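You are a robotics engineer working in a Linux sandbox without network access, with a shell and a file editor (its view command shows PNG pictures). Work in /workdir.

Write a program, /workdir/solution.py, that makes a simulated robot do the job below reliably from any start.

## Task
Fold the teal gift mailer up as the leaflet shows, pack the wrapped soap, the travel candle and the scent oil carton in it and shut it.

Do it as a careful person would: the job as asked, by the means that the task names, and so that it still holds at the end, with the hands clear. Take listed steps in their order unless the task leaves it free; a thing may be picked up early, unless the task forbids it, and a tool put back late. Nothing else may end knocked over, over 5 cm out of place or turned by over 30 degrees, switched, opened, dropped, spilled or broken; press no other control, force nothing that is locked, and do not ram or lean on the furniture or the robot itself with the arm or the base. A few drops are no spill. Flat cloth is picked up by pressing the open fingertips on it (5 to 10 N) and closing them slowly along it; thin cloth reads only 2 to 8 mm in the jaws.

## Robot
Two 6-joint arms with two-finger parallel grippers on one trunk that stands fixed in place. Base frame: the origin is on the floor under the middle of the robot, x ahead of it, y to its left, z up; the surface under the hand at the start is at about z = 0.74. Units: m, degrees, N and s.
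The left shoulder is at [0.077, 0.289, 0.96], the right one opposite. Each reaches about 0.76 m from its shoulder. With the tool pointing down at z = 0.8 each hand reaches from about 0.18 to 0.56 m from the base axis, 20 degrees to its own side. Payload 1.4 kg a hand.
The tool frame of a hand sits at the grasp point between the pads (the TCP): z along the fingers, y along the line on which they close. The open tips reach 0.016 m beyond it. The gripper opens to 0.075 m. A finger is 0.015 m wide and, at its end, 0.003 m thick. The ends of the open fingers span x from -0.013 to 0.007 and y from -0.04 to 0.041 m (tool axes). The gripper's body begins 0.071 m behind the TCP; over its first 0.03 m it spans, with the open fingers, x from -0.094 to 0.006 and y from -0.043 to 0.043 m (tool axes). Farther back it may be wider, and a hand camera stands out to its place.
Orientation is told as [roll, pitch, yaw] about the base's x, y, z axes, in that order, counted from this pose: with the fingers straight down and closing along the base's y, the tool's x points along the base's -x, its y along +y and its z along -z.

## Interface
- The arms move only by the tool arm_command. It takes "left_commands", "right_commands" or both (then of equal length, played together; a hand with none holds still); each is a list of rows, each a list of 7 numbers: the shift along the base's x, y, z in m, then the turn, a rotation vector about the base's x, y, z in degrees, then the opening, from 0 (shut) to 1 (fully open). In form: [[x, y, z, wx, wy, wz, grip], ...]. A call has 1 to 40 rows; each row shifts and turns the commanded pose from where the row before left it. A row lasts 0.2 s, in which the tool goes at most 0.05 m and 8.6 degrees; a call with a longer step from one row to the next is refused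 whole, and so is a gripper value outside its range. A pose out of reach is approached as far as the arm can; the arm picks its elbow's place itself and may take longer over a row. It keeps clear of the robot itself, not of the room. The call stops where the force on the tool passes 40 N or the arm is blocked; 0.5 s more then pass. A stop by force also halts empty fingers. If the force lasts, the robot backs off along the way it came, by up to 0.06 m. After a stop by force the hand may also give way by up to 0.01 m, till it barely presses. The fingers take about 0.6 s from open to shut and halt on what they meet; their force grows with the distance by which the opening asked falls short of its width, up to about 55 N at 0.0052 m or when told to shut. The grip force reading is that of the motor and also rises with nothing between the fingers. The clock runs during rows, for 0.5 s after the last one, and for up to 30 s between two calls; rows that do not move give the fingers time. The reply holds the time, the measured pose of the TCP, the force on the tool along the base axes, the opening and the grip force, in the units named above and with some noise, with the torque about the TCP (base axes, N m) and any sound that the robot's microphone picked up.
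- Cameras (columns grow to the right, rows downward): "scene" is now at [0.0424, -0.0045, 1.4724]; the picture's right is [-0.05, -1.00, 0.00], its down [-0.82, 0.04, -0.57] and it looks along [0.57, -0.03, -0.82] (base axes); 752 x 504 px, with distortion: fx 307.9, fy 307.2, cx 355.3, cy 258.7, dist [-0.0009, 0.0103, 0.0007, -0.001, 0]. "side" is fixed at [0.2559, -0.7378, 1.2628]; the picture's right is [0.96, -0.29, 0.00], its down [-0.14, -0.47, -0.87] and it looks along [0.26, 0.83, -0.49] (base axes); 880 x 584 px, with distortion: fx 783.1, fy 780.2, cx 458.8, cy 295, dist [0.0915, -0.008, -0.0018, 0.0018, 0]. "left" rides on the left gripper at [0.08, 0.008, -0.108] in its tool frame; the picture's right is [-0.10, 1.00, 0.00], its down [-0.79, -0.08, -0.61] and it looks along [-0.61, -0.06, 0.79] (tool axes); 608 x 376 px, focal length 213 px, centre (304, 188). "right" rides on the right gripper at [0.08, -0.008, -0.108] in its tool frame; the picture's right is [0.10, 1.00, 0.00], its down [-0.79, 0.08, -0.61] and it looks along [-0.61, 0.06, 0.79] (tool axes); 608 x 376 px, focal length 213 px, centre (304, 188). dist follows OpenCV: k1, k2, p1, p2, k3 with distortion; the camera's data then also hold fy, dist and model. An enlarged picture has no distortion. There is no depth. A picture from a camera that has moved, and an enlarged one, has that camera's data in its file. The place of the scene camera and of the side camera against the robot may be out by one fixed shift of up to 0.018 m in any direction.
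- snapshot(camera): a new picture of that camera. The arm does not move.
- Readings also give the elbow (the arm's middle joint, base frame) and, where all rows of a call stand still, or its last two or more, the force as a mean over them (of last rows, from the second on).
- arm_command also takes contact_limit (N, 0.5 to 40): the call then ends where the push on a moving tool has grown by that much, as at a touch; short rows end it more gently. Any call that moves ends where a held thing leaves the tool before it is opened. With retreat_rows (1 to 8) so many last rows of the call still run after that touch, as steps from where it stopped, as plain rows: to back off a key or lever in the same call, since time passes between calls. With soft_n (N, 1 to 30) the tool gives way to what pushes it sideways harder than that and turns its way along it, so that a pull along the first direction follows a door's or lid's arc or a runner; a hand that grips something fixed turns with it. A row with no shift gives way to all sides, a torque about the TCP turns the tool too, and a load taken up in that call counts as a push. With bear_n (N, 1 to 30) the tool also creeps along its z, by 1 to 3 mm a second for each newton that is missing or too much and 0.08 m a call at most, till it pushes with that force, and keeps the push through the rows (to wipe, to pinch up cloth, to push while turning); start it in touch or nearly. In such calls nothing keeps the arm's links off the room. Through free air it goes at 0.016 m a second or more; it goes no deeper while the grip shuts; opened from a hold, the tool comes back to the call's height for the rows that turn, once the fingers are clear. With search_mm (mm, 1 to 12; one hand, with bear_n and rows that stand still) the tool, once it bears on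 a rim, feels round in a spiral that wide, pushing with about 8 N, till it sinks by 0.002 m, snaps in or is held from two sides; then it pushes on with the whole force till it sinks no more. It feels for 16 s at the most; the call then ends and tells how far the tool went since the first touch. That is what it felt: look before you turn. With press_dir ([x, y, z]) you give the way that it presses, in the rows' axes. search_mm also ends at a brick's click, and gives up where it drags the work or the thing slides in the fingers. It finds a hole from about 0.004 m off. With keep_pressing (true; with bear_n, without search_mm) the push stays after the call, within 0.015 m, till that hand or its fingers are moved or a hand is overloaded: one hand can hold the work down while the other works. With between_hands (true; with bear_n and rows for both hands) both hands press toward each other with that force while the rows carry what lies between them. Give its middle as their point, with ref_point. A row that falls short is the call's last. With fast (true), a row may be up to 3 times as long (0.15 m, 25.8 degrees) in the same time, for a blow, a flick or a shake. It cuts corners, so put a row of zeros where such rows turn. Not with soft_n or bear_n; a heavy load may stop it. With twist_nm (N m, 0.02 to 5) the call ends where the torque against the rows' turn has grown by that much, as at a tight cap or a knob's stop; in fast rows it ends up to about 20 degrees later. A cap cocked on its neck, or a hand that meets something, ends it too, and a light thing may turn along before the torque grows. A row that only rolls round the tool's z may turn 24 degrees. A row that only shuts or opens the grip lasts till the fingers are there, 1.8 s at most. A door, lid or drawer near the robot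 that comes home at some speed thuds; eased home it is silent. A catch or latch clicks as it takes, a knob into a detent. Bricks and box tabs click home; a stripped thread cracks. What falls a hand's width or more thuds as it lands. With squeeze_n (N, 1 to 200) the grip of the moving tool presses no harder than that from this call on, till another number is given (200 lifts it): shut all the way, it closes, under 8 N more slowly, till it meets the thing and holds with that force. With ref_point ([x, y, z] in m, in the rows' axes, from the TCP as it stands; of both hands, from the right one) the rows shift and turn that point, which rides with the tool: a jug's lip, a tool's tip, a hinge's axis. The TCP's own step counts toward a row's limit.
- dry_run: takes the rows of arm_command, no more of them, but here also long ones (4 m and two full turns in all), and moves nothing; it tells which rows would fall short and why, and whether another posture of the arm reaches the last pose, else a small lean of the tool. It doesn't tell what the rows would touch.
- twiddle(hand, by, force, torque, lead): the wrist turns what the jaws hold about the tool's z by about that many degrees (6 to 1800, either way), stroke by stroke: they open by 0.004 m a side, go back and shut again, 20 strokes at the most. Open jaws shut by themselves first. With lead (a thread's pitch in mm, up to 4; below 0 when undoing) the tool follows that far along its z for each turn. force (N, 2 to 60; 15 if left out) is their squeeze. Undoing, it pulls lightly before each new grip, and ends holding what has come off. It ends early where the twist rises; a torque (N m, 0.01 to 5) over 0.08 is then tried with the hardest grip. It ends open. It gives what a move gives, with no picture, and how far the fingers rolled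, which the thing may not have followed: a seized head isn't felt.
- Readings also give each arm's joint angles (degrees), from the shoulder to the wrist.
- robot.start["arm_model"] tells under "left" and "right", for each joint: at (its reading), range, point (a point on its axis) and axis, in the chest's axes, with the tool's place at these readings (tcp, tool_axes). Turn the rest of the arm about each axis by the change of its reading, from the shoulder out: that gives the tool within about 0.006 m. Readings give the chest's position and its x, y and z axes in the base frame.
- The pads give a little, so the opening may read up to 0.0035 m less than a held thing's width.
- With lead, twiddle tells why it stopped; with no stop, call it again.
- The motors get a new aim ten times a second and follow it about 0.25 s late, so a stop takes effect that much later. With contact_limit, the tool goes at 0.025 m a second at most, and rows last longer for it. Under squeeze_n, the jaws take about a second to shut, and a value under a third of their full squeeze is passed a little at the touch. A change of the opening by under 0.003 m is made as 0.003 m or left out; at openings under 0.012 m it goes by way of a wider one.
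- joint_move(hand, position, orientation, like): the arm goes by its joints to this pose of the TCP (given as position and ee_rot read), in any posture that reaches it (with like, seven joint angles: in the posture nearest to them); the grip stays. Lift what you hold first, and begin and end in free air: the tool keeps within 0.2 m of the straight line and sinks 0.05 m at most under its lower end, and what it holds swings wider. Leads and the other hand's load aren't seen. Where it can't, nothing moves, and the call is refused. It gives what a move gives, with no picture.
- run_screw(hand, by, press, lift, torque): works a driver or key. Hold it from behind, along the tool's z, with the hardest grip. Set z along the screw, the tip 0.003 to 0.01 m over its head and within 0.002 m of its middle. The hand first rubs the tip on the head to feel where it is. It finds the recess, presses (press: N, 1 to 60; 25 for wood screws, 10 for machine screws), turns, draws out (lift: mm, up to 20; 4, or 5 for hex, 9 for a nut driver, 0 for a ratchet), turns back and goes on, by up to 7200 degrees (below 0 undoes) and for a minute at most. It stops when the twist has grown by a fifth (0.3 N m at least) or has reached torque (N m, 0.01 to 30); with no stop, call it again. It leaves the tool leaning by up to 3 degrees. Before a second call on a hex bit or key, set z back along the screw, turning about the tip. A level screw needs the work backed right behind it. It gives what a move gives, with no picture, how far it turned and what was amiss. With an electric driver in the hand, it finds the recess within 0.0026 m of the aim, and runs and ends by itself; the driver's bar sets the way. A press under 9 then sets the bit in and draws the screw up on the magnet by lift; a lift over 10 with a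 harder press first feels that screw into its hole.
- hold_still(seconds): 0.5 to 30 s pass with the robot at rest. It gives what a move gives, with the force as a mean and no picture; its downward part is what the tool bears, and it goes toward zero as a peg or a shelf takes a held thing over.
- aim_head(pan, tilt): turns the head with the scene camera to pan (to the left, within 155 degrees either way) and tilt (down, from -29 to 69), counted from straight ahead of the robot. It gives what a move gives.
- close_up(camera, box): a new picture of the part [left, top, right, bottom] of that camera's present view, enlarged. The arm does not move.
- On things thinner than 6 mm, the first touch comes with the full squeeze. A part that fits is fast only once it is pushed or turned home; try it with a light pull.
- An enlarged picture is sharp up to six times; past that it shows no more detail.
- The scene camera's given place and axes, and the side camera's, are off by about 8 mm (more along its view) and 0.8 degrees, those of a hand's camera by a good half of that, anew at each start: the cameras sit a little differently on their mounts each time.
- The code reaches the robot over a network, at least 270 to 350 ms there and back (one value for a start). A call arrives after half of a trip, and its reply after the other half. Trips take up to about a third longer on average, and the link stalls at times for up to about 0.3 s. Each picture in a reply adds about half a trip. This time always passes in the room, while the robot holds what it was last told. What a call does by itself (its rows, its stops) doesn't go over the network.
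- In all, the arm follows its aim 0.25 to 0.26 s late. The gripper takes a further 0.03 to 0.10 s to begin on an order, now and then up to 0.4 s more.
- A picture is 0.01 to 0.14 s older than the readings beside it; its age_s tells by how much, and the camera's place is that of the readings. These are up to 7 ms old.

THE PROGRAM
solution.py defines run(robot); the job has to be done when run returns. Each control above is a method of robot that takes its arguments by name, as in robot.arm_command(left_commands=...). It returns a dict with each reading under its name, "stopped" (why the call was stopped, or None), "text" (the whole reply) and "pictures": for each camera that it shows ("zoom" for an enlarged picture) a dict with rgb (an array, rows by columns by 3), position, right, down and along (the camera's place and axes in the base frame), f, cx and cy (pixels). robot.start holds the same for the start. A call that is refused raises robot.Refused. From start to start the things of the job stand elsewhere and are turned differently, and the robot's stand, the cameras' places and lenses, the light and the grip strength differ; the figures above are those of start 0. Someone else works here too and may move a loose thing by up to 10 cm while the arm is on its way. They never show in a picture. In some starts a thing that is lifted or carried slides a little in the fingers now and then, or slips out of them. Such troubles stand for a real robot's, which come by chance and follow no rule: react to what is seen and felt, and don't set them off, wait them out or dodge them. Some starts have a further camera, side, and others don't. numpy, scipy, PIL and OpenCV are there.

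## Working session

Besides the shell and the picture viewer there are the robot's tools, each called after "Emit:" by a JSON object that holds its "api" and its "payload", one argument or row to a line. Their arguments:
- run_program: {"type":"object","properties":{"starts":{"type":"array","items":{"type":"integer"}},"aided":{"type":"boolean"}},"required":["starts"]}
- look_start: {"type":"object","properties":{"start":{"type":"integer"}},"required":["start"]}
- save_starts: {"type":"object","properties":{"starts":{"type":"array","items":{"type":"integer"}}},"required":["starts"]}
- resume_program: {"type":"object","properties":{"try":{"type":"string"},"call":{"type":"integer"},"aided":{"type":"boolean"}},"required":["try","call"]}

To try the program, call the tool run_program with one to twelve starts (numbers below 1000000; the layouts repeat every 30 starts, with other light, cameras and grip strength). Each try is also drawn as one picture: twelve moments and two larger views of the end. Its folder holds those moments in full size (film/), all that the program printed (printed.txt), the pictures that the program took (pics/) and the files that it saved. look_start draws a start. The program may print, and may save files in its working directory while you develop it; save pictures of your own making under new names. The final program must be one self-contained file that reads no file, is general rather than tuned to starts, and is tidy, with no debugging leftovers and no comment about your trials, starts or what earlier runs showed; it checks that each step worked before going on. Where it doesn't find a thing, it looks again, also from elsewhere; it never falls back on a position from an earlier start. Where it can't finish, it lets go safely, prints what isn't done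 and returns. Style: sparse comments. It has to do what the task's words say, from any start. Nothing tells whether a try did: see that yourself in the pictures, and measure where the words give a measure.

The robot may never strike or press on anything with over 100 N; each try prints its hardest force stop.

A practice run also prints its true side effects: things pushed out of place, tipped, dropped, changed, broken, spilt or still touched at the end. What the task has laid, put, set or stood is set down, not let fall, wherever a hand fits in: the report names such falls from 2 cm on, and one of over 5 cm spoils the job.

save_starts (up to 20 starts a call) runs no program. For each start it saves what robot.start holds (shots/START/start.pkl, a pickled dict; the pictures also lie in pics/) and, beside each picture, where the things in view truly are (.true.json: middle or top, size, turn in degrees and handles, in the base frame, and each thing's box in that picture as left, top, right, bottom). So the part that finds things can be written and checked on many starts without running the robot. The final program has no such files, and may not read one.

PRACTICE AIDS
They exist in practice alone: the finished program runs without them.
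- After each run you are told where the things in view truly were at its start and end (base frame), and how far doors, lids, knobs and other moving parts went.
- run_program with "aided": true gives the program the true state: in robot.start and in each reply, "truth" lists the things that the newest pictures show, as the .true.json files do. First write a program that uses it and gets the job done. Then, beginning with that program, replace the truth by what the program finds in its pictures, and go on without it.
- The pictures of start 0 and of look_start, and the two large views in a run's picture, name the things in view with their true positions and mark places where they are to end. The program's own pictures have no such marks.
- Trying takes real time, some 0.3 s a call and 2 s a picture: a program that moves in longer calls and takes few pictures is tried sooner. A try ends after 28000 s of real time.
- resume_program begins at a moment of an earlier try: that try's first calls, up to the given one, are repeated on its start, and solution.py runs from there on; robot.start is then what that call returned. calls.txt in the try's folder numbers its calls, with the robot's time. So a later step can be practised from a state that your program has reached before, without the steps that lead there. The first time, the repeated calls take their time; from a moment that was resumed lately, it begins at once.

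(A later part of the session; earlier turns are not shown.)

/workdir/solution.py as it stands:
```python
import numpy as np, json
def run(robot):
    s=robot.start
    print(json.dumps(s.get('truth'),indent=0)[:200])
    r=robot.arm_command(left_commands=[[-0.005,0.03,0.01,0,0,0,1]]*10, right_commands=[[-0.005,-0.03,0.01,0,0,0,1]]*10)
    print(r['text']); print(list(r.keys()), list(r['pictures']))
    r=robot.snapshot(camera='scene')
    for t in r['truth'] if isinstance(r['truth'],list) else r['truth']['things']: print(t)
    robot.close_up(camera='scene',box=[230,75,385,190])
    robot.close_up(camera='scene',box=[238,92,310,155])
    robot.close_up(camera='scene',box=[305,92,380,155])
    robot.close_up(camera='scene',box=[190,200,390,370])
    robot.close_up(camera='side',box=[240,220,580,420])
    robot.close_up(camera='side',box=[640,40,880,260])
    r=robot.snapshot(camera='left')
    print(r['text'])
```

View /workdir/pics/rect.png

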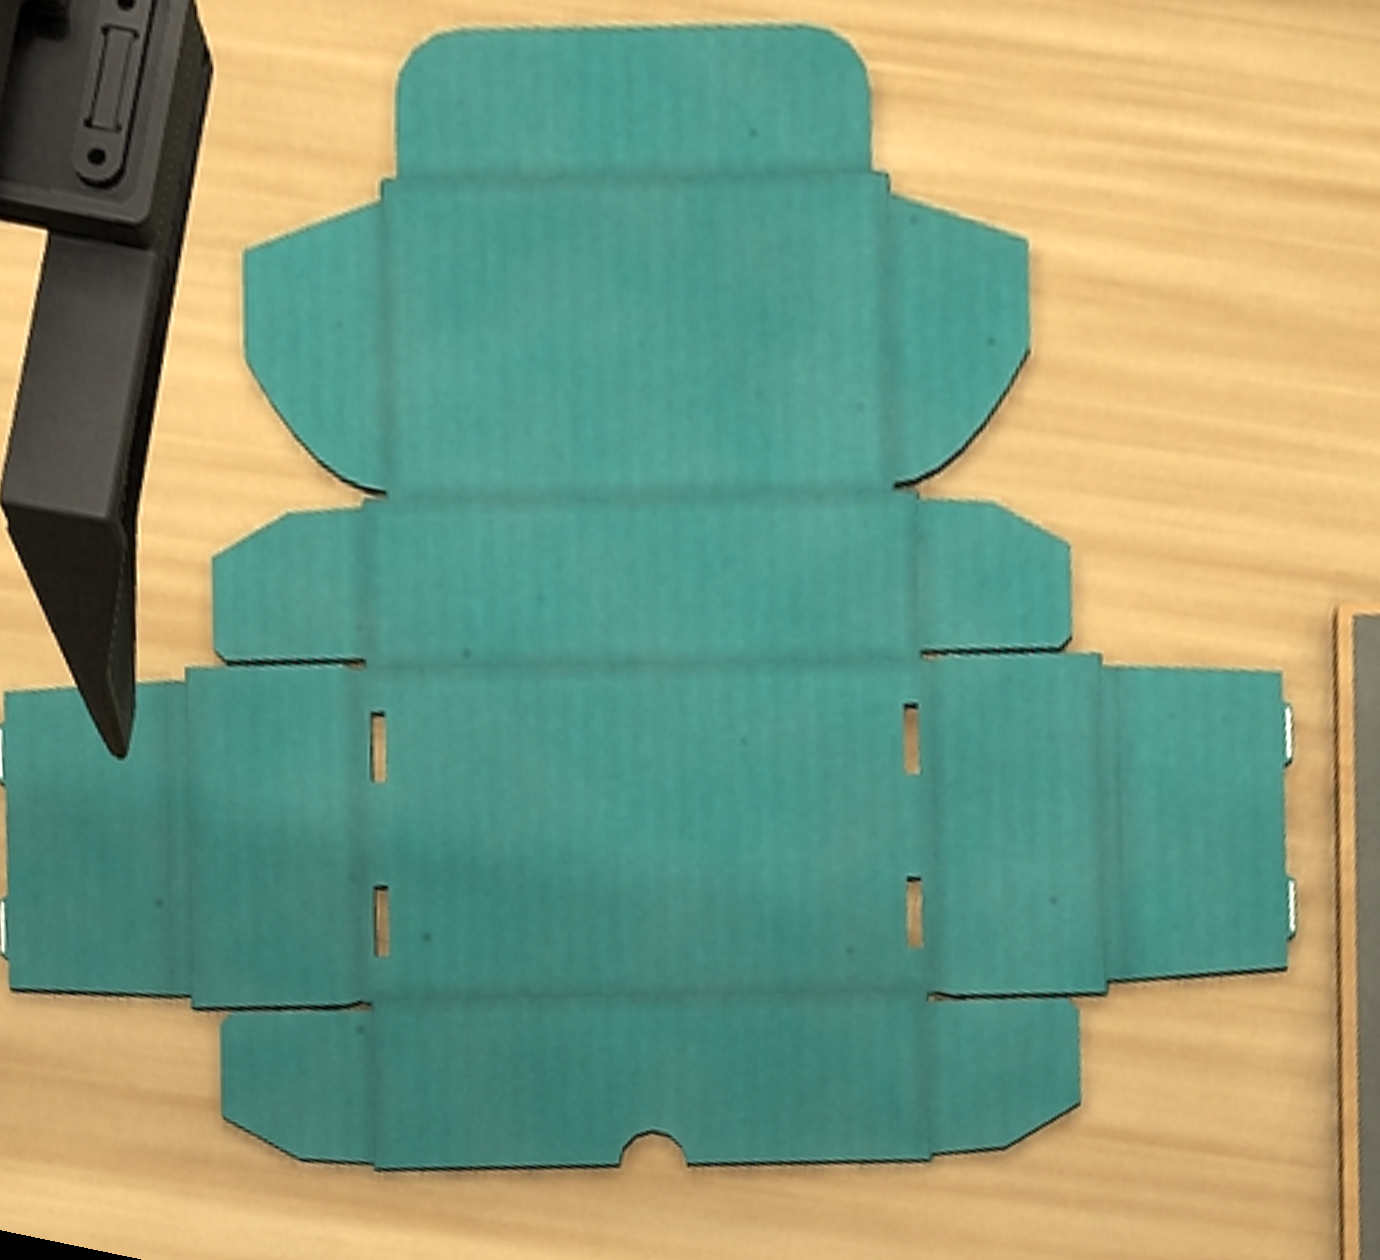

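```bash
cd /workdir; mkdir -p src; cat > src/base0.py <<'E'
import numpy as np, json, pickle
from scipy.spatial.transform import Rotation as Rot
np.set_printoptions(suppress=True,precision=4,linewidth=200)
DOWN=np.diag([-1.,1,-1])
def rv(v): return Rot.from_rotvec(np.radians(v)).as_matrix()
def torv(R): return np.degrees(Rot.from_matrix(R).as_rotvec())
def unit(v): v=np.asarray(v,float); return v/np.linalg.norm(v)
def frame(z,y=None,x=None):
    z=unit(z)
    if y is not None:
        y=np.asarray(y,float); y=unit(y-z*(y@z)); x=np.cross(y,z)
    else:
        x=np.asarray(x,float); x=unit(x-z*(x@z)); y=np.cross(z,x)
    return np.c_[x,y,z]
class Rig:
    def __init__(s,robot):
        s.robot=robot; s.r=robot.start; s.log=[]
        s.cmd={h:s.pose(h) for h in ('left','right')}
        s.grip={h:min(1,s.r[h+'_finger_gap']/0.075) for h in ('left','right')}
    def pose(s,h):
        return np.array(s.r[h+'_position']), Rot.from_euler('xyz',s.r[h+'_ee_rot'],degrees=True).as_matrix()@DOWN
    def keep(s,r):
        s.r=r; s.log.append({k:v for k,v in r.items() if k!='pictures'}); return r
    def save(s): pickle.dump(s.log,open('log.pkl','wb'))
    def go(s,left=None,right=None,step=0.03,turn=7,wait=0,**kw):
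        want={h:w for h,w in (('left',left),('right',right)) if w is not None}
        want={h:(w if isinstance(w,list) else [w]) for h,w in want.items()}
        rows={h:[] for h in want}
        for i in range(max(len(w) for w in want.values())):
            d={};n=1
            for h,w in want.items():
                t=w[min(i,len(w)-1)]
                p=s.cmd[h][0] if t[0] is None else np.asarray(t[0],float); R=s.cmd[h][1] if t[1] is None else t[1]
                if len(t)>2: s.grip[h]=t[2]
                d[h]=(p-s.cmd[h][0],torv(R@s.cmd[h][1].T)); s.cmd[h]=(p,R)
                n=max(n,int(np.ceil(np.linalg.norm(d[h][0])/step-1e-6)),int(np.ceil(np.linalg.norm(d[h][1])/turn-1e-6)))
            for h in want: rows[h]+=[[*(d[h][0]/n),*(d[h][1]/n),s.grip[h]]]*n
        for h in want: rows[h]+=[[0]*6+[s.grip[h]]]*wait
        N=len(next(iter(rows.values())))
        for i in range(0,N,40):
            r=s.keep(s.robot.arm_command(**{h+'_commands':[[float(x) for x in q] for q in rows[h][i:i+40]] for h in want},**kw))
            odd=[f'{k}: {v}' for k,v in r.items() if k not in KNOWN and not k.startswith(('left_','right_')) and 'joints allow' not in k]
            if r['stopped'] or odd: print('  !',r['stopped'],odd)
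            if r['stopped']: break
        return r
    def show(s,tag,*hs):
        for h in hs:
            p,R=s.pose(h)
            print(f"{tag} t={s.r['clock']} {h[0]} p={p*1e3} err={(p-s.cmd[h][0])*1e3} rerr={torv(R@s.cmd[h][1].T).round(1)} F={s.r[h+'_contact_force']} gap={s.r[h+'_finger_gap']}")
    def zoom(s,cam,P,w):
        c=s.robot.start['pictures'][cam]; d=np.asarray(P)-c['position']; z=d@c['along']
        u=c['cx']+c['f']*(d@c['right'])/z; v=c['cy']+c['f']*(d@c['down'])/z; hw=c['f']*w/z/2
        H,W=c['rgb'].shape[:2]; hh=hw*H/W
        u=np.clip(u,hw,W-hw); v=np.clip(v,hh,H-hh)
        return s.keep(s.robot.close_up(camera=cam,box=[int(u-hw),int(v-hh),int(u+hw),int(v+hh)]))
    def angles(s):
        return {t['name'][17:]:t['now'] for t in s.r.get('truth',[]) if 'now' in t}
KNOWN={'stopped','text','clock','chest position','chest axes','head pan, tilt','truth','pictures'}
E
cat src/base0.py - > solution.py <<'E'
def run(robot):
    g=Rig(robot)
    cam=np.array(robot.start['pictures']['side']['position'])
    g.go(left=([0.28,0.35,0.95],DOWN))
    P=np.array([0.36,-0.17,0.88])
    ray=unit(P+[0,0,0.05]-cam); dn=unit(np.array([0,0,-1])+ray*ray[2])
    for i,(R,gr) in enumerate([(frame(dn,y=ray),1),(frame(dn,y=ray),0),(frame(dn,x=-ray),0),(frame(dn,x=-ray),1)]):
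        g.go(right=(P,R,gr),wait=3); g.show(i,'right')
        g.zoom('side',P-R[:,2]*0.08,0.40)
        g.zoom('side',P-R[:,2]*0.02,0.14)
        if i<2: robot.snapshot(camera='right')
    g.save()
E
```

```text
(no output)
```

Emit:
{"api": "run_program", "payload": {
  "starts": [0],
  "aided": true
}}

```text
start 0: the program ran to its end; ended at 19 s after 15 calls; force stops 0; side effects: none; picture: runs/004_start0/film.png
truly, at the start (base frame, m): teal gift mailer middle [0.413, 0.13, 0.741], turned -81.0 degrees; wrapped soap middle [0.474, -0.154, 0.759], turned 101.0 degrees; teal gift mailer inside top [0.417, 0.131, 0.743], turned -81.0 degrees; travel candle middle [0.385, -0.163, 0.761], turned 98.0 degrees; scent oil carton middle [0.302, -0.182, 0.761], turned 93.0 degrees; teal gift mailer front wall middle [0.332, 0.117, 0.741], turned to 0.0 degrees (shut 90.0, open 0.0); teal gift mailer left front ear middle [0.316, 0.23, 0.741], turned to -0.0 degrees (shut 90.0, open 0.0); teal gift mailer right front ear middle [0.351, 0.005, 0.741], turned to -0.0 degrees (shut 90.0, open 0.0); teal gift mailer left outer wall middle [0.394, 0.249, 0.741], turned to -0.0 degrees (shut 90.0, open 0.0); teal gift mailer right outer wall middle [0.431, 0.01, 0.741], turned to -0.0 degrees (shut 90.0, open 0.0); teal gift mailer left wall top middle [0.389, 0.28, 0.741], turned to 0.0 degrees (shut 90.0, open 0.0); gift goods board middle [0.385, -0.167, 0.744], turned 98.0 degrees; teal gift mailer back wall middle [0.493, 0.143, 0.741], turned to -0.0 degrees (shut 90.0, open 0.0); teal gift mailer right wall top middle [0.436, -0.02, 0.741], turned to 0.0 degrees (shut 90.0, open 0.0); teal gift mailer left inner wall middle [0.385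, 0.31, 0.741], turned to 0.0 degrees (shut 90.0, open 0.0); teal gift mailer left back ear middle [0.474, 0.254, 0.741], turned to 0.0 degrees (shut 90.0, open 0.0)
truly, at the end (base frame, m): teal gift mailer middle [0.413, 0.13, 0.741], turned -81.0 degrees; wrapped soap middle [0.474, -0.154, 0.759], turned 101.0 degrees; teal gift mailer inside top [0.417, 0.131, 0.743], turned -81.0 degrees; travel candle middle [0.385, -0.163, 0.761], turned 98.0 degrees; scent oil carton middle [0.302, -0.182, 0.761], turned 93.0 degrees; gift goods board middle [0.385, -0.167, 0.744], turned 98.0 degrees; teal gift mailer right inner wall middle [0.441, -0.05, 0.741], turned to 0.0 degrees (shut 90.0, open 0.0); teal gift mailer right wall top middle [0.436, -0.02, 0.741], turned to 0.0 degrees (shut 90.0, open 0.0); teal gift mailer right front ear middle [0.351, 0.005, 0.741], turned to -0.0 degrees (shut 90.0, open 0.0); teal gift mailer left inner wall middle [0.385, 0.31, 0.741], turned to 0.0 degrees (shut 90.0, open 0.0); teal gift mailer right outer wall middle [0.431, 0.01, 0.741], turned to -0.0 degrees (shut 90.0, open 0.0); teal gift mailer left front ear middle [0.316, 0.23, 0.741], turned to -0.0 degrees (shut 90.0, open 0.0); teal gift mailer left wall top middle [0.389, 0.28, 0.741], turned to 0.0 degrees (shut 90.0, open 0.0); teal gift mailer left outer wall middle [0.394, 0.249, 0.741], turned to -0.0 degrees (shut 90.0, open 0.0); teal gift mailer right back ear middle [0.509, 0.03, 0.741], turned to 0.0 degrees (shut 90.0, open 0.0); teal gift mailer left back ear middle [0.474, 0.254, 0.741], turned to 0.0 degrees (shut 90.0, open 0.0)
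truly, parts that move: teal gift mailer front wall turns from 90 (shut) to 0 (open) degrees: 0 at the start, 0 to 0 on the way, 0 at the end; teal gift mailer left front ear turns from 90 (shut) to 0 (open) degrees: -0 at the start, -0 to -0 on the way, -0 at the end; teal gift mailer right front ear turns from 90 (shut) to 0 (open) degrees: -0 at the start, -0 to -0 on the way, -0 at the end; teal gift mailer left outer wall turns from 90 (shut) to 0 (open) degrees: -0 at the start, -0 to -0 on the way, -0 at the end; teal gift mailer right outer wall turns from 90 (shut) to 0 (open) degrees: -0 at the start, -0 to -0 on the way, -0 at the end; teal gift mailer left wall top turns from 90 (shut) to 0 (open) degrees: 0 at the start, 0 to 0 on the way, 0 at the end; teal gift mailer back wall turns from 90 (shut) to 0 (open) degrees: -0 at the start, -0 to -0 on the way, -0 at the end; teal gift mailer right wall top turns from 90 (shut) to 0 (open) degrees: 0 at the start, 0 to 0 on the way, 0 at the end
0 t=4.8 r p=[ 358.1 -168.4  878.8] err=[-1.9  1.6 -1.2] rerr=[ 0.2 -0.1  0.1] F=[-0.6, -0.5, 0.5] gap=0.0749
1 t=8.7 r p=[ 358.6 -168.8  878.8] err=[-1.4  1.2 -1.2] rerr=[ 0.  -0.3  0.2] F=[-0.5, -0.6, 0.2] gap=0.0
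2 t=14.4 r p=[ 359.7 -170.7  878.6] err=[-0.3 -0.7 -1.4] rerr=[-0.1  0.1 -0.3] F=[1.3, 0.4, -0.6] gap=0.0
3 t=17.6 r p=[ 359.5 -170.2  878.9] err=[-0.5 -0.2 -1.1] rerr=[-0.  0. -0.] F=[1.2, 0.8, -0.1] gap=0.0749
```

```bash
cd /workdir; ls runs/004_start0/pics/*.png; cat > mont.py <<'E'
import sys,glob
from PIL import Image,ImageDraw
import numpy as np
def mont(files,out,cols=2,w=None,gamma=1.0):
    ims=[Image.open(f).convert('RGB') for f in files]
    w=w or ims[0].width; h=int(ims[0].height*w/ims[0].width)
    W=Image.new('RGB',(w*cols,h*((len(ims)+cols-1)//cols)))
    for i,(m,f) in enumerate(zip(ims,files)):
        m.thumbnail((w,h),Image.LANCZOS) if m.width>w else None
        if m.width<w*0.95 and m.height<h*0.95:
            k=min(w/m.width,h/m.height); m=m.resize((int(m.width*k),int(m.height*k)),Image.LANCZOS)
        m=Image.fromarray((255*(np.array(m)/255)**gamma).astype('uint8'))
        ImageDraw.Draw(m).text((3,3),f.split('/')[-1][:-4],fill='yellow')
        W.paste(m,((i%cols)*w,(i//cols)*h))
    W.save(out)
if __name__=='__main__':
    run=sorted(glob.glob(f'runs/{sys.argv[1]}*'))[-1]
    fs=[]
    for p in sys.argv[4:]: fs+=sorted(glob.glob(f'{run}/pics/{p}*.png'))
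    mont(fs,'pics/m.png',int(sys.argv[2]),int(sys.argv[3]),0.7)
    print(len(fs))
E
python3 mont.py 004 2 800 '*zoom'
```

```text
runs/004_start0/pics/000_left.png
runs/004_start0/pics/000_right.png
runs/004_start0/pics/000_scene.png
runs/004_start0/pics/000_side.png
runs/004_start0/pics/003_zoom.png
runs/004_start0/pics/005_zoom.png
runs/004_start0/pics/006_right.png
runs/004_start0/pics/008_zoom.png
runs/004_start0/pics/009_zoom.png
runs/004_start0/pics/010_right.png
runs/004_start0/pics/013_zoom.png
runs/004_start0/pics/014_zoom.png
runs/004_start0/pics/016_zoom.png
runs/004_start0/pics/017_zoom.png
8
```

View /workdir/pics/m.png

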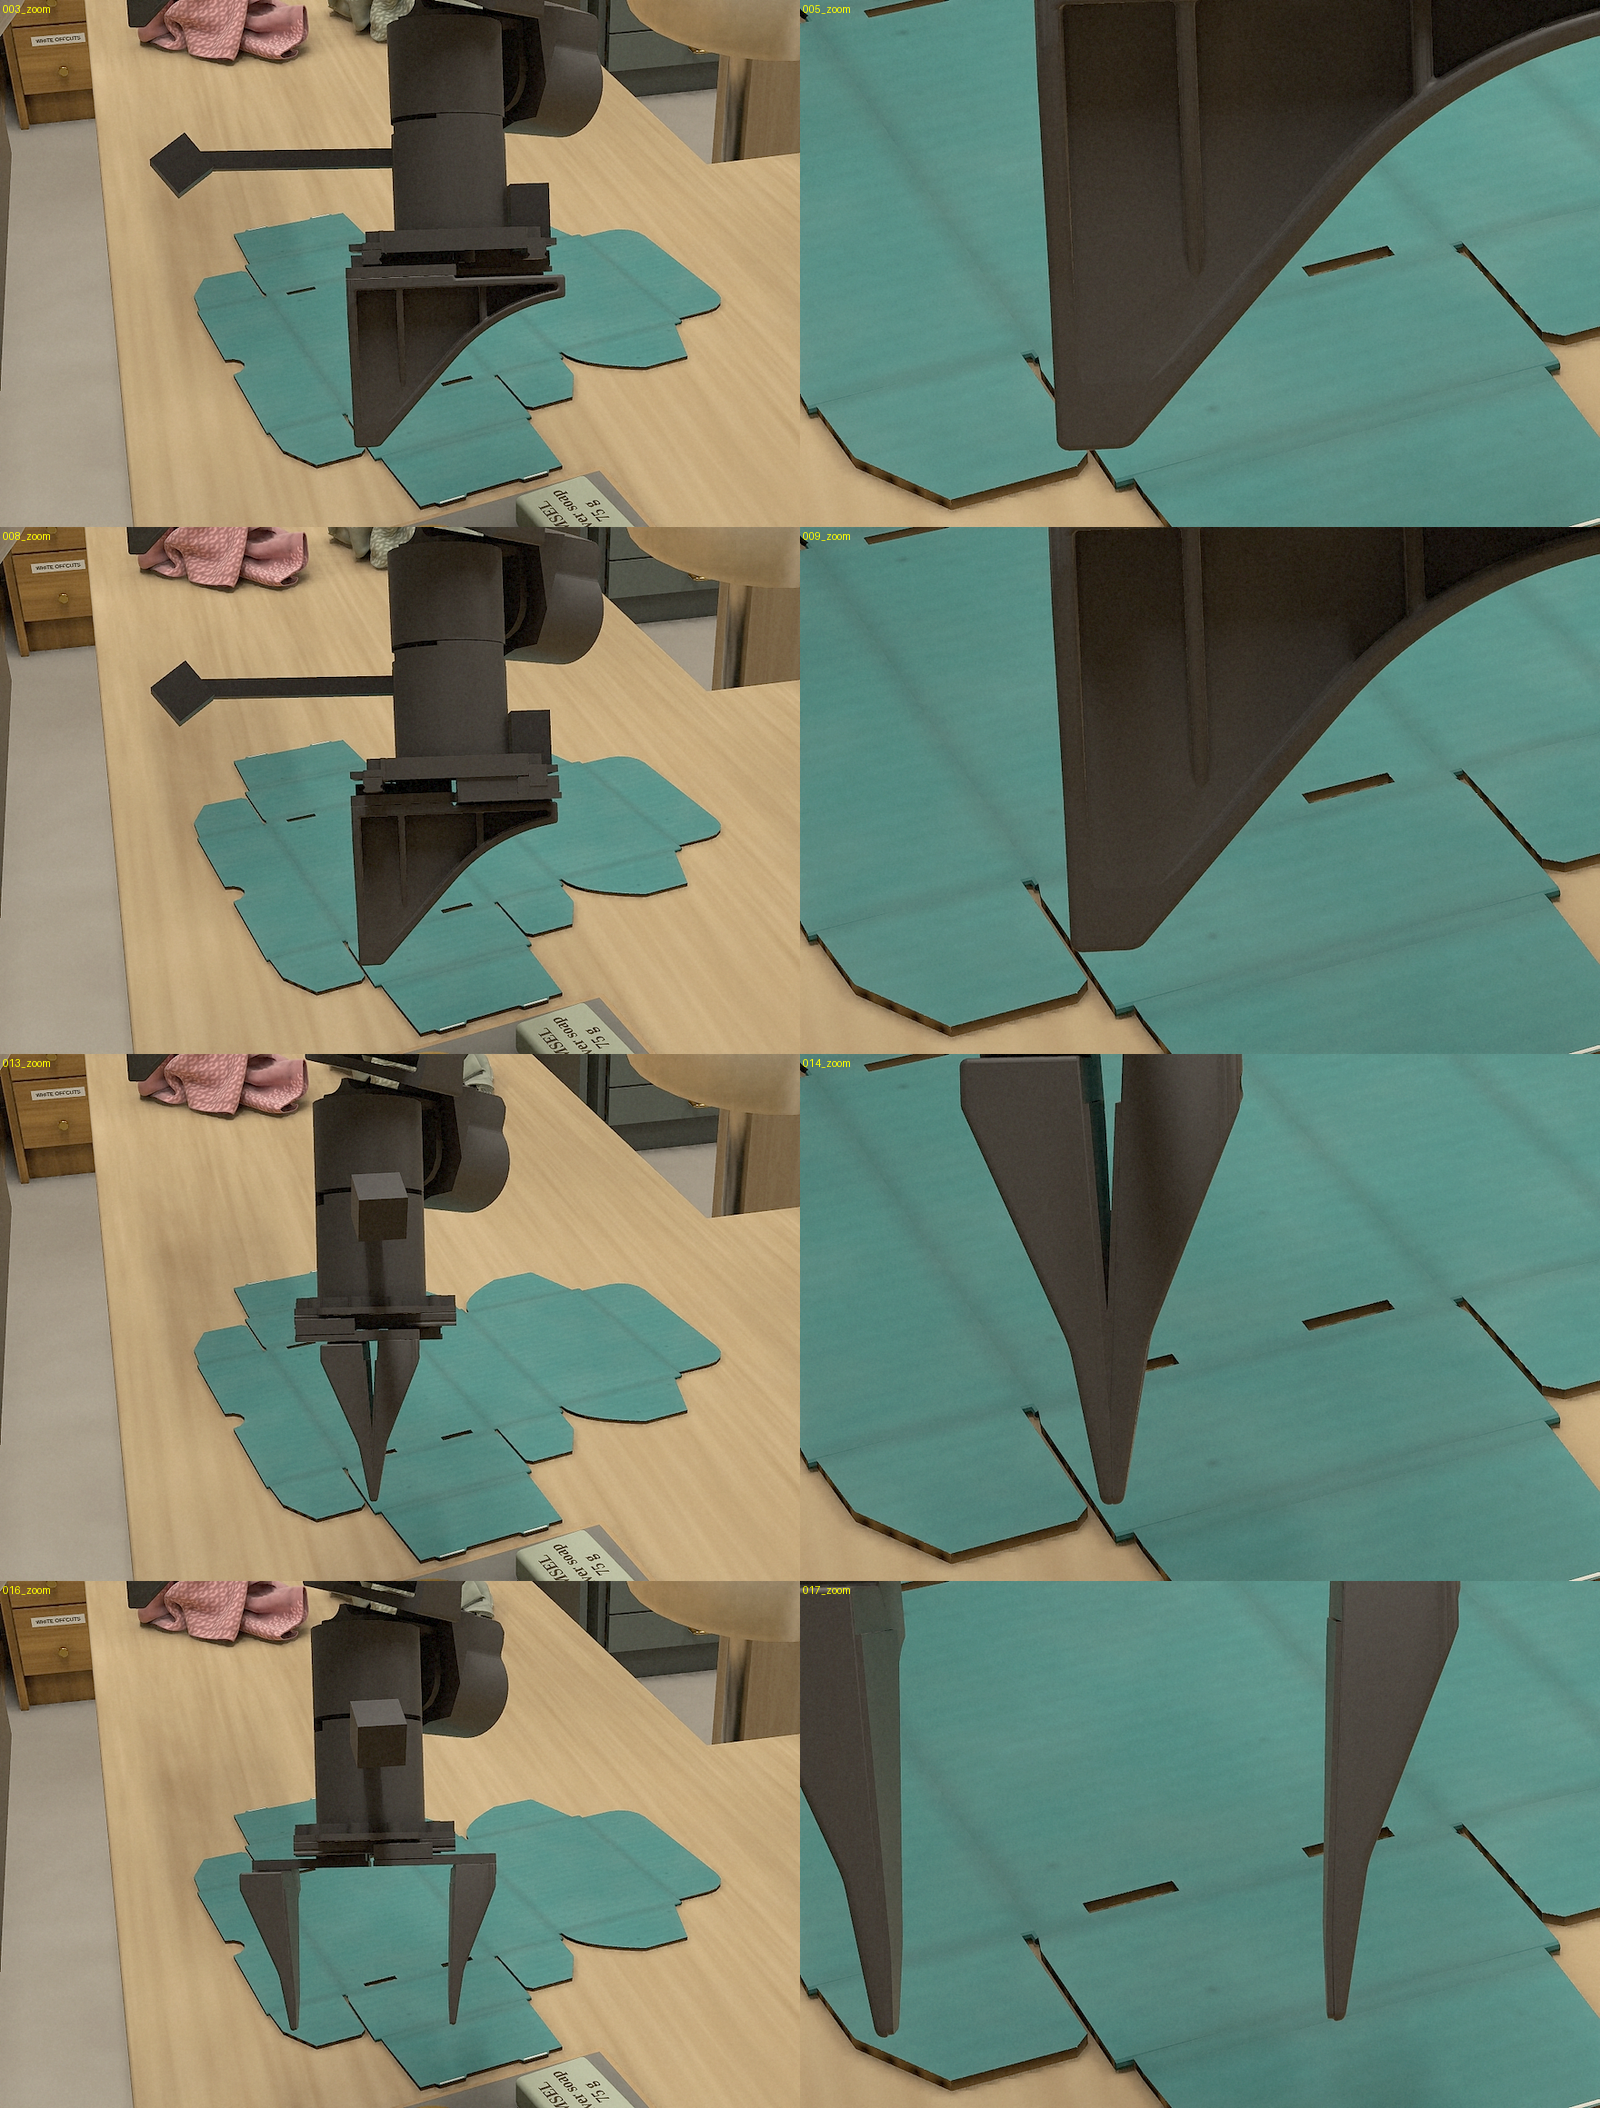

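```bash
cd /workdir; cat >> src/base0.py <<'E'
TIP=0.016
class Box:
    def __init__(s,truth):
        m=[t for t in truth if t['name']=='teal gift mailer'][0]
        s.c=np.array([*m['centre'][:2],0.74]); s.R=rv([0,0,m['yaw']+90])
    def p(s,x,y,z): return s.c+s.R@np.array([x,y,z])/1e3
    def d(s,*v): return s.R@np.array(v,float)
    def loc(s,P): return s.R.T@(P-s.c)*1e3
def tip(P,R,gr=0,off=(0,0)): return (np.asarray(P)-R@np.array([off[0],off[1],TIP]),R,gr)
def sd(a): return np.sin(np.radians(a))
def cd(a): return np.cos(np.radians(a))
def touch(g,h,dz=0.03,lim=4):
    p,R=g.cmd[h]
    g.go(**{h:(p-[0,0,dz],R)},step=0.003,contact_limit=lim)
    g.show('touch',h)
    g.cmd[h]=(g.pose(h)[0],R)
E
cat src/base0.py - > solution.py <<'E'
def run(robot):
    g=Rig(robot); B=Box(robot.start['truth'])
    RL=frame(B.d(0,-sd(30),-cd(30)),y=B.d(0,1,0))
    RR=frame(B.d(sd(25),sd(20),-cd(25)),x=B.d(0,-1,0))
    g.go(left=tip(B.p(0,60,120),RL),right=tip(B.p(-125,-120,150),RR))
    g.go(left=tip(B.p(0,60,20),RL),right=tip(B.p(-125,-50,20),RR),wait=2); g.show('above','left','right')
    touch(g,'left'); 
    g.go(left=(None,None),wait=2); g.show('still','left')
    for i in range(3):
        g.go(left=(g.cmd['left'][0]-[0,0,0.002],None),wait=2); g.show('press','left')
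    touch(g,'right')
    g.go(right=(None,None),wait=2); g.show('still','right')
    g.zoom('side',B.p(-100,-50,10),0.14)
    z0=B.loc(g.pose('right')[0]+RR[:,2]*TIP)[2]; print('z0',z0)
    for x in (-115,-111,-108,-105,-102):
        g.go(right=tip(B.p(x,-50,z0),RR),wait=2); g.show(x,'right'); print(g.angles())
    g.zoom('side',B.p(-100,-50,10),0.14)
    for z in (3,6,10,15):
        g.go(right=tip(B.p(-102+z*0.3,-50,z0+z),RR),wait=2); g.show(z,'right'); print(g.angles())
    g.zoom('side',B.p(-100,-50,10),0.14); print(g.angles())
    g.zoom('side',B.p(0,0,80),0.5); print(g.angles())
    g.save()
E
```

```text
(no output)
```

Emit:
{"api": "run_program", "payload": {
  "starts": [0],
  "aided": true
}}

```text
start 0: the program crashed; ended at 19 s after 10 calls; force stops 0; side effects: gift mailer is still touched; picture: runs/005_start0/film.png
truly, at the start (base frame, m): teal gift mailer middle [0.413, 0.13, 0.741], turned -81.0 degrees; wrapped soap middle [0.474, -0.154, 0.759], turned 101.0 degrees; teal gift mailer inside top [0.417, 0.131, 0.743], turned -81.0 degrees; travel candle middle [0.385, -0.163, 0.761], turned 98.0 degrees; scent oil carton middle [0.302, -0.182, 0.761], turned 93.0 degrees; teal gift mailer front wall middle [0.332, 0.117, 0.741], turned to 0.0 degrees (shut 90.0, open 0.0); teal gift mailer left front ear middle [0.316, 0.23, 0.741], turned to -0.0 degrees (shut 90.0, open 0.0); teal gift mailer right front ear middle [0.351, 0.005, 0.741], turned to -0.0 degrees (shut 90.0, open 0.0); teal gift mailer left outer wall middle [0.394, 0.249, 0.741], turned to -0.0 degrees (shut 90.0, open 0.0); teal gift mailer right outer wall middle [0.431, 0.01, 0.741], turned to -0.0 degrees (shut 90.0, open 0.0); teal gift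 mailer left wall top middle [0.389, 0.28, 0.741], turned to 0.0 degrees (shut 90.0, open 0.0); gift goods board middle [0.385, -0.167, 0.744], turned 98.0 degrees; teal gift mailer back wall middle [0.493, 0.143, 0.741], turned to -0.0 degrees (shut 90.0, open 0.0); teal gift mailer right wall top middle [0.436, -0.02, 0.741], turned to 0.0 degrees (shut 90.0, open 0.0); teal gift mailer left inner wall middle [0.385, 0.31, 0.741], turned to 0.0 degrees (shut 90.0, open 0.0); teal gift mailer left back ear middle [0.474, 0.254, 0.741], turned to 0.0 degrees (shut 90.0, open 0.0)
truly, at the end (base frame, m): teal gift mailer middle [0.413, 0.13, 0.742], turned -81.0 degrees; wrapped soap middle [0.474, -0.154, 0.759], turned 101.0 degrees; teal gift mailer inside top [0.417, 0.13, 0.743], turned -81.0 degrees; travel candle middle [0.385, -0.163, 0.761], turned 98.0 degrees; scent oil carton middle [0.302, -0.182, 0.761], turned 93.0 degrees; teal gift mailer left outer wall middle [0.394, 0.249, 0.742], turned to 0.0 degrees (shut 90.0, open 0.0); teal gift mailer right front ear middle [0.351, 0.005, 0.742], turned to 0.0 degrees (shut 90.0, open 0.0); teal gift mailer front wall middle [0.332, 0.117, 0.742], turned to 0.0 degrees (shut 90.0, open 0.0); teal gift mailer left wall top middle [0.389, 0.28, 0.742], turned to -0.0 degrees (shut 90.0, open 0.0); teal gift mailer left back ear middle [0.474, 0.254, 0.742], turned to 0.0 degrees (shut 90.0, open 0.0); teal gift mailer left front ear middle [0.316, 0.23, 0.742], turned to 0.0 degrees (shut 90.0, open 0.0); teal gift mailer back wall middle [0.493, 0.142, 0.741], turned to 0.0 degrees (shut 90.0, open 0.0); teal gift mailer left inner wall middle [0.385, 0.31, 0.742], turned to -0.0 degrees (shut 90.0, open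 0.0); teal gift mailer right outer wall middle [0.431, 0.01, 0.742], turned to 0.0 degrees (shut 90.0, open 0.0); teal gift mailer right wall top middle [0.436, -0.02, 0.742], turned to -0.0 degrees (shut 90.0, open 0.0); teal gift mailer left lid wing middle [0.557, 0.256, 0.742], turned to 0.0 degrees (shut 90.0, open 0.0)
truly, parts that move: teal gift mailer front wall turns from 90 (shut) to 0 (open) degrees: 0 at the start, 0 to 0 on the way, 0 at the end; teal gift mailer left front ear turns from 90 (shut) to 0 (open) degrees: -0 at the start, -0 to -0 on the way, 0 at the end; teal gift mailer right front ear turns from 90 (shut) to 0 (open) degrees: -0 at the start, -0 to -0 on the way, 0 at the end; teal gift mailer left outer wall turns from 90 (shut) to 0 (open) degrees: -0 at the start, -0 to -0 on the way, 0 at the end; teal gift mailer right outer wall turns from 90 (shut) to 0 (open) degrees: -0 at the start, -0 to -0 on the way, 0 at the end; teal gift mailer left wall top turns from 90 (shut) to 0 (open) degrees: 0 at the start, 0 to 0 on the way, -0 at the end; teal gift mailer back wall turns from 90 (shut) to 0 (open) degrees: -0 at the start, -0 to -0 on the way, 0 at the end; teal gift mailer right wall top turns from 90 (shut) to 0 (open) degrees: 0 at the start, 0 to 0 on the way, -0 at the end
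above t=6.2 l p=[402.2 196.7 776.4] err=[-0.1625 -0.4628  2.5436] rerr=[ 0.1 -0.2 -0.2] F=[0.4, 0.2, 0.8] gap=0.0
above t=6.2 r p=[291.2  54.2 775.6] err=[-0.6514 -0.7463  1.8794] rerr=[-0.1  0.1  0.2] F=[0.2, -1.8, 0.8] gap=0.0
  ! stopped in row 8 (left hand): the force on the tool changed by as much as was asked; the commanded pose now lies on the row's line, as far along as the tool got ["stopped in row 8 (left hand): the force on the tool changed by as much as was asked; the commanded pose now lies on the row's line, as far along as the tool got"]
touch t=8.7 l p=[402.3 196.2 760.3] err=[-0.0625 -0.9628 16.4436] rerr=[ 0.  -0.  -0.2] F=[1.1, 0.0, -0.7] gap=0.0
still t=10.2 l p=[402.2 196.6 760. ] err=[-0.1  0.4 -0.3] rerr=[ 0.  -0.  -0.2] F=[0.4, -0.2, 0.9] gap=0.0
press t=11.6 l p=[402.1 196.7 759.6] err=[-0.2  0.5  1.3] rerr=[ 0.  -0.  -0.2] F=[0.1, 0.2, 2.6] gap=0.0
press t=13.1 l p=[402.1 196.8 759.4] err=[-0.2  0.6  3.1] rerr=[ 0.  -0.  -0.2] F=[-0.3, -0.1, 2.5] gap=0.0
press t=14.5 l p=[402.  196.7 759.1] err=[-0.3  0.5  4.8] rerr=[ 0.  -0.  -0.2] F=[-0.2, 0.6, 4.2] gap=0.0
  ! stopped in row 8 (right hand): the force on the tool changed by as much as was asked; the commanded pose now lies on the row's line, as far along as the tool got ["stopped in row 8 (right hand): the force on the tool changed by as much as was asked; the commanded pose now lies on the row's line, as far along as the tool got"]
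touch t=17.0 r p=[291.3  54.6 760.7] err=[-0.5514 -0.3463 16.9794] rerr=[-0.1  0.   0.2] F=[-0.4, -0.8, 1.2] gap=0.0
still t=18.5 r p=[291.2  54.6 760.6] err=[-0.1  0.  -0.1] rerr=[-0.1  0.   0.2] F=[-0.5, 0.0, 1.5] gap=0.0
Traceback (most recent call last):
  File "solution.py", line 88, in run
    z0=B.loc(g.pose('right')[0]+RR[:,2]*TIP)[2]; print('z0',z0)
             ~~~~~~^^^^^^^^^
  File "solution.py", line 21, in pose
    return np.array(s.r[h+'_position']), Rot.from_euler('xyz',s.r[h+'_ee_rot'],degrees=True).as_matrix()@DOWN
                    ~~~^^^^^^^^^^^^^^^
KeyError: 'right_position'
```

```bash
cd /workdir; r=$(ls -d runs/* | tail -1); echo $r; cut -c1-260 $r/printed.txt; python3 mont.py ${r#runs/} 2 700 '*zoom'
```

```text
runs/005_start0
above t=6.2 l p=[402.2 196.7 776.4] err=[-0.1625 -0.4628  2.5436] rerr=[ 0.1 -0.2 -0.2] F=[0.4, 0.2, 0.8] gap=0.0
above t=6.2 r p=[291.2  54.2 775.6] err=[-0.6514 -0.7463  1.8794] rerr=[-0.1  0.1  0.2] F=[0.2, -1.8, 0.8] gap=0.0
  ! stopped in row 8 (left hand): the force on the tool changed by as much as was asked; the commanded pose now lies on the row's line, as far along as the tool got ["stopped in row 8 (left hand): the force on the tool changed by as much as was asked; the comm
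touch t=8.7 l p=[402.3 196.2 760.3] err=[-0.0625 -0.9628 16.4436] rerr=[ 0.  -0.  -0.2] F=[1.1, 0.0, -0.7] gap=0.0
still t=10.2 l p=[402.2 196.6 760. ] err=[-0.1  0.4 -0.3] rerr=[ 0.  -0.  -0.2] F=[0.4, -0.2, 0.9] gap=0.0
press t=11.6 l p=[402.1 196.7 759.6] err=[-0.2  0.5  1.3] rerr=[ 0.  -0.  -0.2] F=[0.1, 0.2, 2.6] gap=0.0
press t=13.1 l p=[402.1 196.8 759.4] err=[-0.2  0.6  3.1] rerr=[ 0.  -0.  -0.2] F=[-0.3, -0.1, 2.5] gap=0.0
press t=14.5 l p=[402.  196.7 759.1] err=[-0.3  0.5  4.8] rerr=[ 0.  -0.  -0.2] F=[-0.2, 0.6, 4.2] gap=0.0
  ! stopped in row 8 (right hand): the force on the tool changed by as much as was asked; the commanded pose now lies on the row's line, as far along as the tool got ["stopped in row 8 (right hand): the force on the tool changed by as much as was asked; the co
touch t=17.0 r p=[291.3  54.6 760.7] err=[-0.5514 -0.3463 16.9794] rerr=[-0.1  0.   0.2] F=[-0.4, -0.8, 1.2] gap=0.0
still t=18.5 r p=[291.2  54.6 760.6] err=[-0.1  0.  -0.1] rerr=[-0.1  0.   0.2] F=[-0.5, 0.0, 1.5] gap=0.0
Traceback (most recent call last):
  File "solution.py", line 88, in run
    z0=B.loc(g.pose('right')[0]+RR[:,2]*TIP)[2]; print('z0',z0)
             ~~~~~~^^^^^^^^^
  File "solution.py", line 21, in pose
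    return np.array(s.r[h+'_position']), Rot.from_euler('xyz',s.r[h+'_ee_rot'],degrees=True).as_matrix()@DOWN
                    ~~~^^^^^^^^^^^^^^^
KeyError: 'right_position'
1
```

View /workdir/pics/m.png

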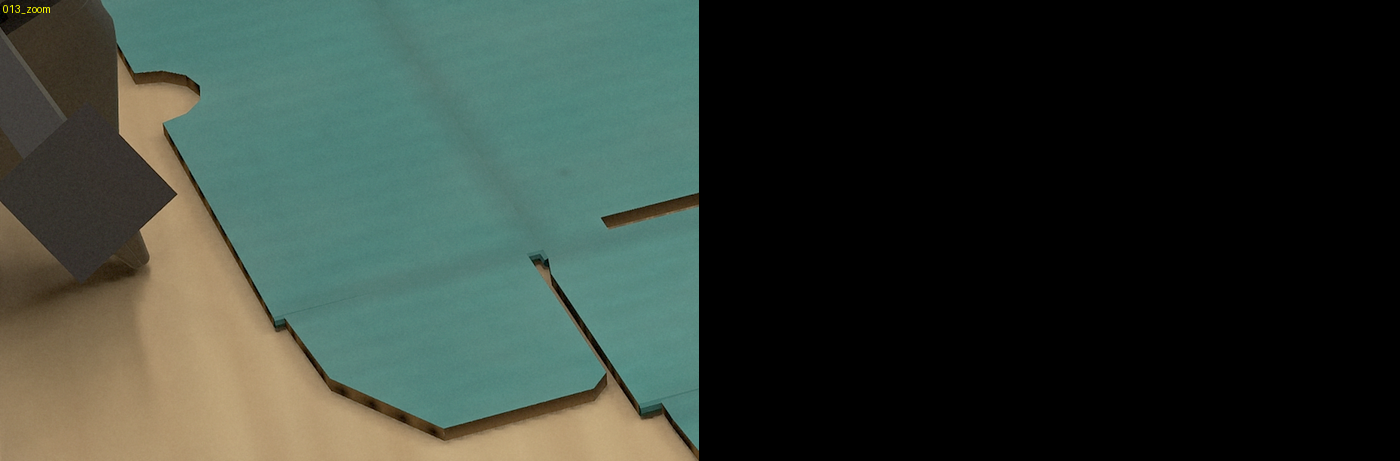

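```bash
cd /workdir; python3 - <<'E'
s=open('src/base0.py').read()
s=s.replace("s.r=r; s.log.append","s.r={**s.r,**r}; s.log.append")
s=s.replace("""if r['stopped'] or odd: print('  !',r['stopped'],odd)""","""if odd: print('  !',[o[:110] for o in odd])""")
s=s.replace("p={p*1e3} err={(p-s.cmd[h][0])*1e3}","p={(p*1e3).round(1)} err={((p-s.cmd[h][0])*1e3).round(1)}")
s=s.replace("return {t['name'][17:]:t['now'] for t in s.r.get('truth',[]) if 'now' in t}","return ' '.join(''.join(w[0] for w in t['name'][17:].split())+'=%d'%t['now'] for t in sorted(s.r.get('truth',[]),key=lambda t:t['name']) if 'now' in t and abs(t['now'])>0.5)")
open('src/base0.py','w').write(s)
t=open('solution.py').read(); t=t[t.index('def run(robot)'):]
open('solution.py','w').write(s+t)
E
```

```text
(no output)
```

Emit:
{"api": "run_program", "payload": {
  "starts": [0],
  "aided": true
}}

```text
start 0: the program ran to its end; ended at 34 s after 22 calls; force stops 0; side effects: gift mailer is still touched; picture: runs/006_start0/film.png
truly, at the start (base frame, m): teal gift mailer middle [0.413, 0.13, 0.741], turned -81.0 degrees; wrapped soap middle [0.474, -0.154, 0.759], turned 101.0 degrees; teal gift mailer inside top [0.417, 0.131, 0.743], turned -81.0 degrees; travel candle middle [0.385, -0.163, 0.761], turned 98.0 degrees; scent oil carton middle [0.302, -0.182, 0.761], turned 93.0 degrees; teal gift mailer front wall middle [0.332, 0.117, 0.741], turned to 0.0 degrees (shut 90.0, open 0.0); teal gift mailer left front ear middle [0.316, 0.23, 0.741], turned to -0.0 degrees (shut 90.0, open 0.0); teal gift mailer right front ear middle [0.351, 0.005, 0.741], turned to -0.0 degrees (shut 90.0, open 0.0); teal gift mailer left outer wall middle [0.394, 0.249, 0.741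], turned to -0.0 degrees (shut 90.0, open 0.0); teal gift mailer right outer wall middle [0.431, 0.01, 0.741], turned to -0.0 degrees (shut 90.0, open 0.0); teal gift mailer left wall top middle [0.389, 0.28, 0.741], turned to 0.0 degrees (shut 90.0, open 0.0); gift goods board middle [0.385, -0.167, 0.744], turned 98.0 degrees; teal gift mailer back wall middle [0.493, 0.143, 0.741], turned to -0.0 degrees (shut 90.0, open 0.0); teal gift mailer right wall top middle [0.436, -0.02, 0.741], turned to 0.0 degrees (shut 90.0, open 0.0); teal gift mailer left inner wall middle [0.385, 0.31, 0.741], turned to 0.0 degrees (shut 90.0, open 0.0); teal gift mailer left back ear middle [0.474, 0.254, 0.741], turned to 0.0 degrees (shut 90.0, open 0.0)
truly, at the end (base frame, m): teal gift mailer middle [0.414, 0.13, 0.741], turned -81.0 degrees; wrapped soap middle [0.474, -0.154, 0.759], turned 101.0 degrees; teal gift mailer inside top [0.418, 0.131, 0.743], turned -81.0 degrees; travel candle middle [0.385, -0.163, 0.761], turned 98.0 degrees; scent oil carton middle [0.302, -0.182, 0.761], turned 93.0 degrees; teal gift mailer left outer wall middle [0.394, 0.25, 0.742], turned to 0.0 degrees (shut 90.0, open 0.0); teal gift mailer right front ear middle [0.353, 0.005, 0.742], turned to 0.0 degrees (shut 90.0, open 0.0); teal gift mailer front wall middle [0.333, 0.117, 0.742], turned to 0.0 degrees (shut 90.0, open 0.0); teal gift mailer left wall top middle [0.389, 0.28, 0.742], turned to -0.0 degrees (shut 90.0, open 0.0); teal gift mailer left back ear middle [0.474, 0.255, 0.742], turned to 0.0 degrees (shut 90.0, open 0.0); teal gift mailer left front ear middle [0.316, 0.229, 0.742], turned to 0.0 degrees (shut 90.0, open 0.0); teal gift mailer back wall middle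 [0.494, 0.143, 0.741], turned to -0.0 degrees (shut 90.0, open 0.0); teal gift mailer left inner wall middle [0.384, 0.31, 0.742], turned to -0.0 degrees (shut 90.0, open 0.0); teal gift mailer right outer wall middle [0.433, 0.011, 0.742], turned to 0.0 degrees (shut 90.0, open 0.0); teal gift mailer right wall top middle [0.438, -0.02, 0.742], turned to -0.0 degrees (shut 90.0, open 0.0); teal gift mailer left lid wing middle [0.557, 0.257, 0.742], turned to 0.0 degrees (shut 90.0, open 0.0)
truly, parts that move: teal gift mailer front wall turns from 90 (shut) to 0 (open) degrees: 0 at the start, 0 to 0 on the way, 0 at the end; teal gift mailer left front ear turns from 90 (shut) to 0 (open) degrees: -0 at the start, -0 to -0 on the way, 0 at the end; teal gift mailer right front ear turns from 90 (shut) to 0 (open) degrees: -0 at the start, -0 to -0 on the way, 0 at the end; teal gift mailer left outer wall turns from 90 (shut) to 0 (open) degrees: -0 at the start, -0 to -0 on the way, 0 at the end; teal gift mailer right outer wall turns from 90 (shut) to 0 (open) degrees: -0 at the start, -0 to -0 on the way, 0 at the end; teal gift mailer left wall top turns from 90 (shut) to 0 (open) degrees: 0 at the start, 0 to 0 on the way, -0 at the end; teal gift mailer back wall turns from 90 (shut) to 0 (open) degrees: -0 at the start, -0 to -0 on the way, -0 at the end; teal gift mailer right wall top turns from 90 (shut) to 0 (open) degrees: 0 at the start, 0 to 0 on the way, -0 at the end
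above t=6.2 l p=[402.3 196.8 776. ] err=[-0.1 -0.4  2.1] rerr=[ 0.2 -0.3 -0.3] F=[0.7, 0.2, 1.5] gap=0.0
above t=6.2 r p=[291.2  54.  775.1] err=[-0.7 -0.9  1.4] rerr=[-0.1  0.2 -0.1] F=[0.0, -2.1, 0.8] gap=0.0
  ! ['stopped in row 8 (left hand): the force on the tool changed by as much as was asked; the commanded pose now li']
touch t=8.7 l p=[402.4 196.6 760.1] err=[ 0.  -0.6 16.2] rerr=[ 0.1 -0.1 -0.3] F=[0.3, -0.1, -0.3] gap=0.0
still t=10.2 l p=[402.3 196.4 760. ] err=[-0.1 -0.2 -0.1] rerr=[ 0.1 -0.2 -0.3] F=[1.4, 0.4, 0.4] gap=0.0
press t=11.6 l p=[402.3 196.3 759.7] err=[-0.1 -0.3  1.6] rerr=[ 0.1 -0.2 -0.3] F=[0.8, -0.4, 1.4] gap=0.0
press t=13.1 l p=[402.3 196.2 759.6] err=[-0.1 -0.4  3.5] rerr=[ 0.1 -0.3 -0.3] F=[1.1, 0.4, 1.7] gap=0.0
press t=14.5 l p=[402.  196.1 759.1] err=[-0.4 -0.5  5. ] rerr=[ 0.1 -0.3 -0.3] F=[0.8, 0.9, 3.7] gap=0.0
  ! ['stopped in row 8 (right hand): the force on the tool changed by as much as was asked; the commanded pose now l']
touch t=16.9 r p=[291.2  54.8 760.8] err=[-0.7 -0.1 17.1] rerr=[ 0.2 -0.  -0. ] F=[0.6, 0.0, 0.1] gap=0.0
still t=18.4 r p=[291.2  54.8 760.8] err=[0. 0. 0.] rerr=[ 0.2 -0.  -0. ] F=[0.5, 0.6, 0.5] gap=0.0
z0 7.079389760068167
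-115 t=20.6 r p=[301.   56.3 761.2] err=[-0.7 -0.2  0.4] rerr=[ 0.3 -0.2 -0.1] F=[-0.8, -1.7, 1.1] gap=0.0

-111 t=22.1 r p=[304.5  56.7 762.1] err=[-1.2 -0.4  1.3] rerr=[ 0.4 -0.2 -0.1] F=[0.0, -0.3, 0.7] gap=0.0

-108 t=23.7 r p=[307.2  57.1 762.7] err=[-1.4 -0.5  1.9] rerr=[ 0.4 -0.2 -0.2] F=[-1.2, -0.2, -0.1] gap=0.0

-105 t=25.2 r p=[308.4  57.7 762.2] err=[-3.2 -0.4  1.4] rerr=[-0.1  0.3  0.1] F=[-1.1, -0.8, 0.0] gap=0.0

-102 t=26.7 r p=[310.1  57.5 762.5] err=[-4.5 -1.   1.7] rerr=[-0.1  0.5  0.1] F=[-1.6, -1.2, 1.2] gap=0.0

3 t=28.8 r p=[312.4  57.3 763.5] err=[-3.1 -1.4 -0.3] rerr=[-0.2  0.5  0. ] F=[-0.7, -0.8, 0.9] gap=0.0

6 t=30.2 r p=[314.8  58.1 765.1] err=[-1.5 -0.7 -1.7] rerr=[-0.2  0.4  0. ] F=[-0.3, 0.0, 0.5] gap=0.0

10 t=31.7 r p=[314.8  56.5 766.5] err=[-2.7 -2.5 -4.3] rerr=[-0.4  0.5 -0. ] F=[0.0, 0.3, -0.1] gap=0.0

15 t=33.1 r p=[317.5  57.8 772.2] err=[-1.5 -1.4 -3.6] rerr=[-0.4  0.3 -0.1] F=[0.3, 2.0, -1.1] gap=0.0
```

```bash
cd /workdir; r=$(ls -d runs/* | tail -1); echo $r; python3 mont.py ${r#runs/} 2 700 '*zoom'
```

```text
runs/006_start0
4
```

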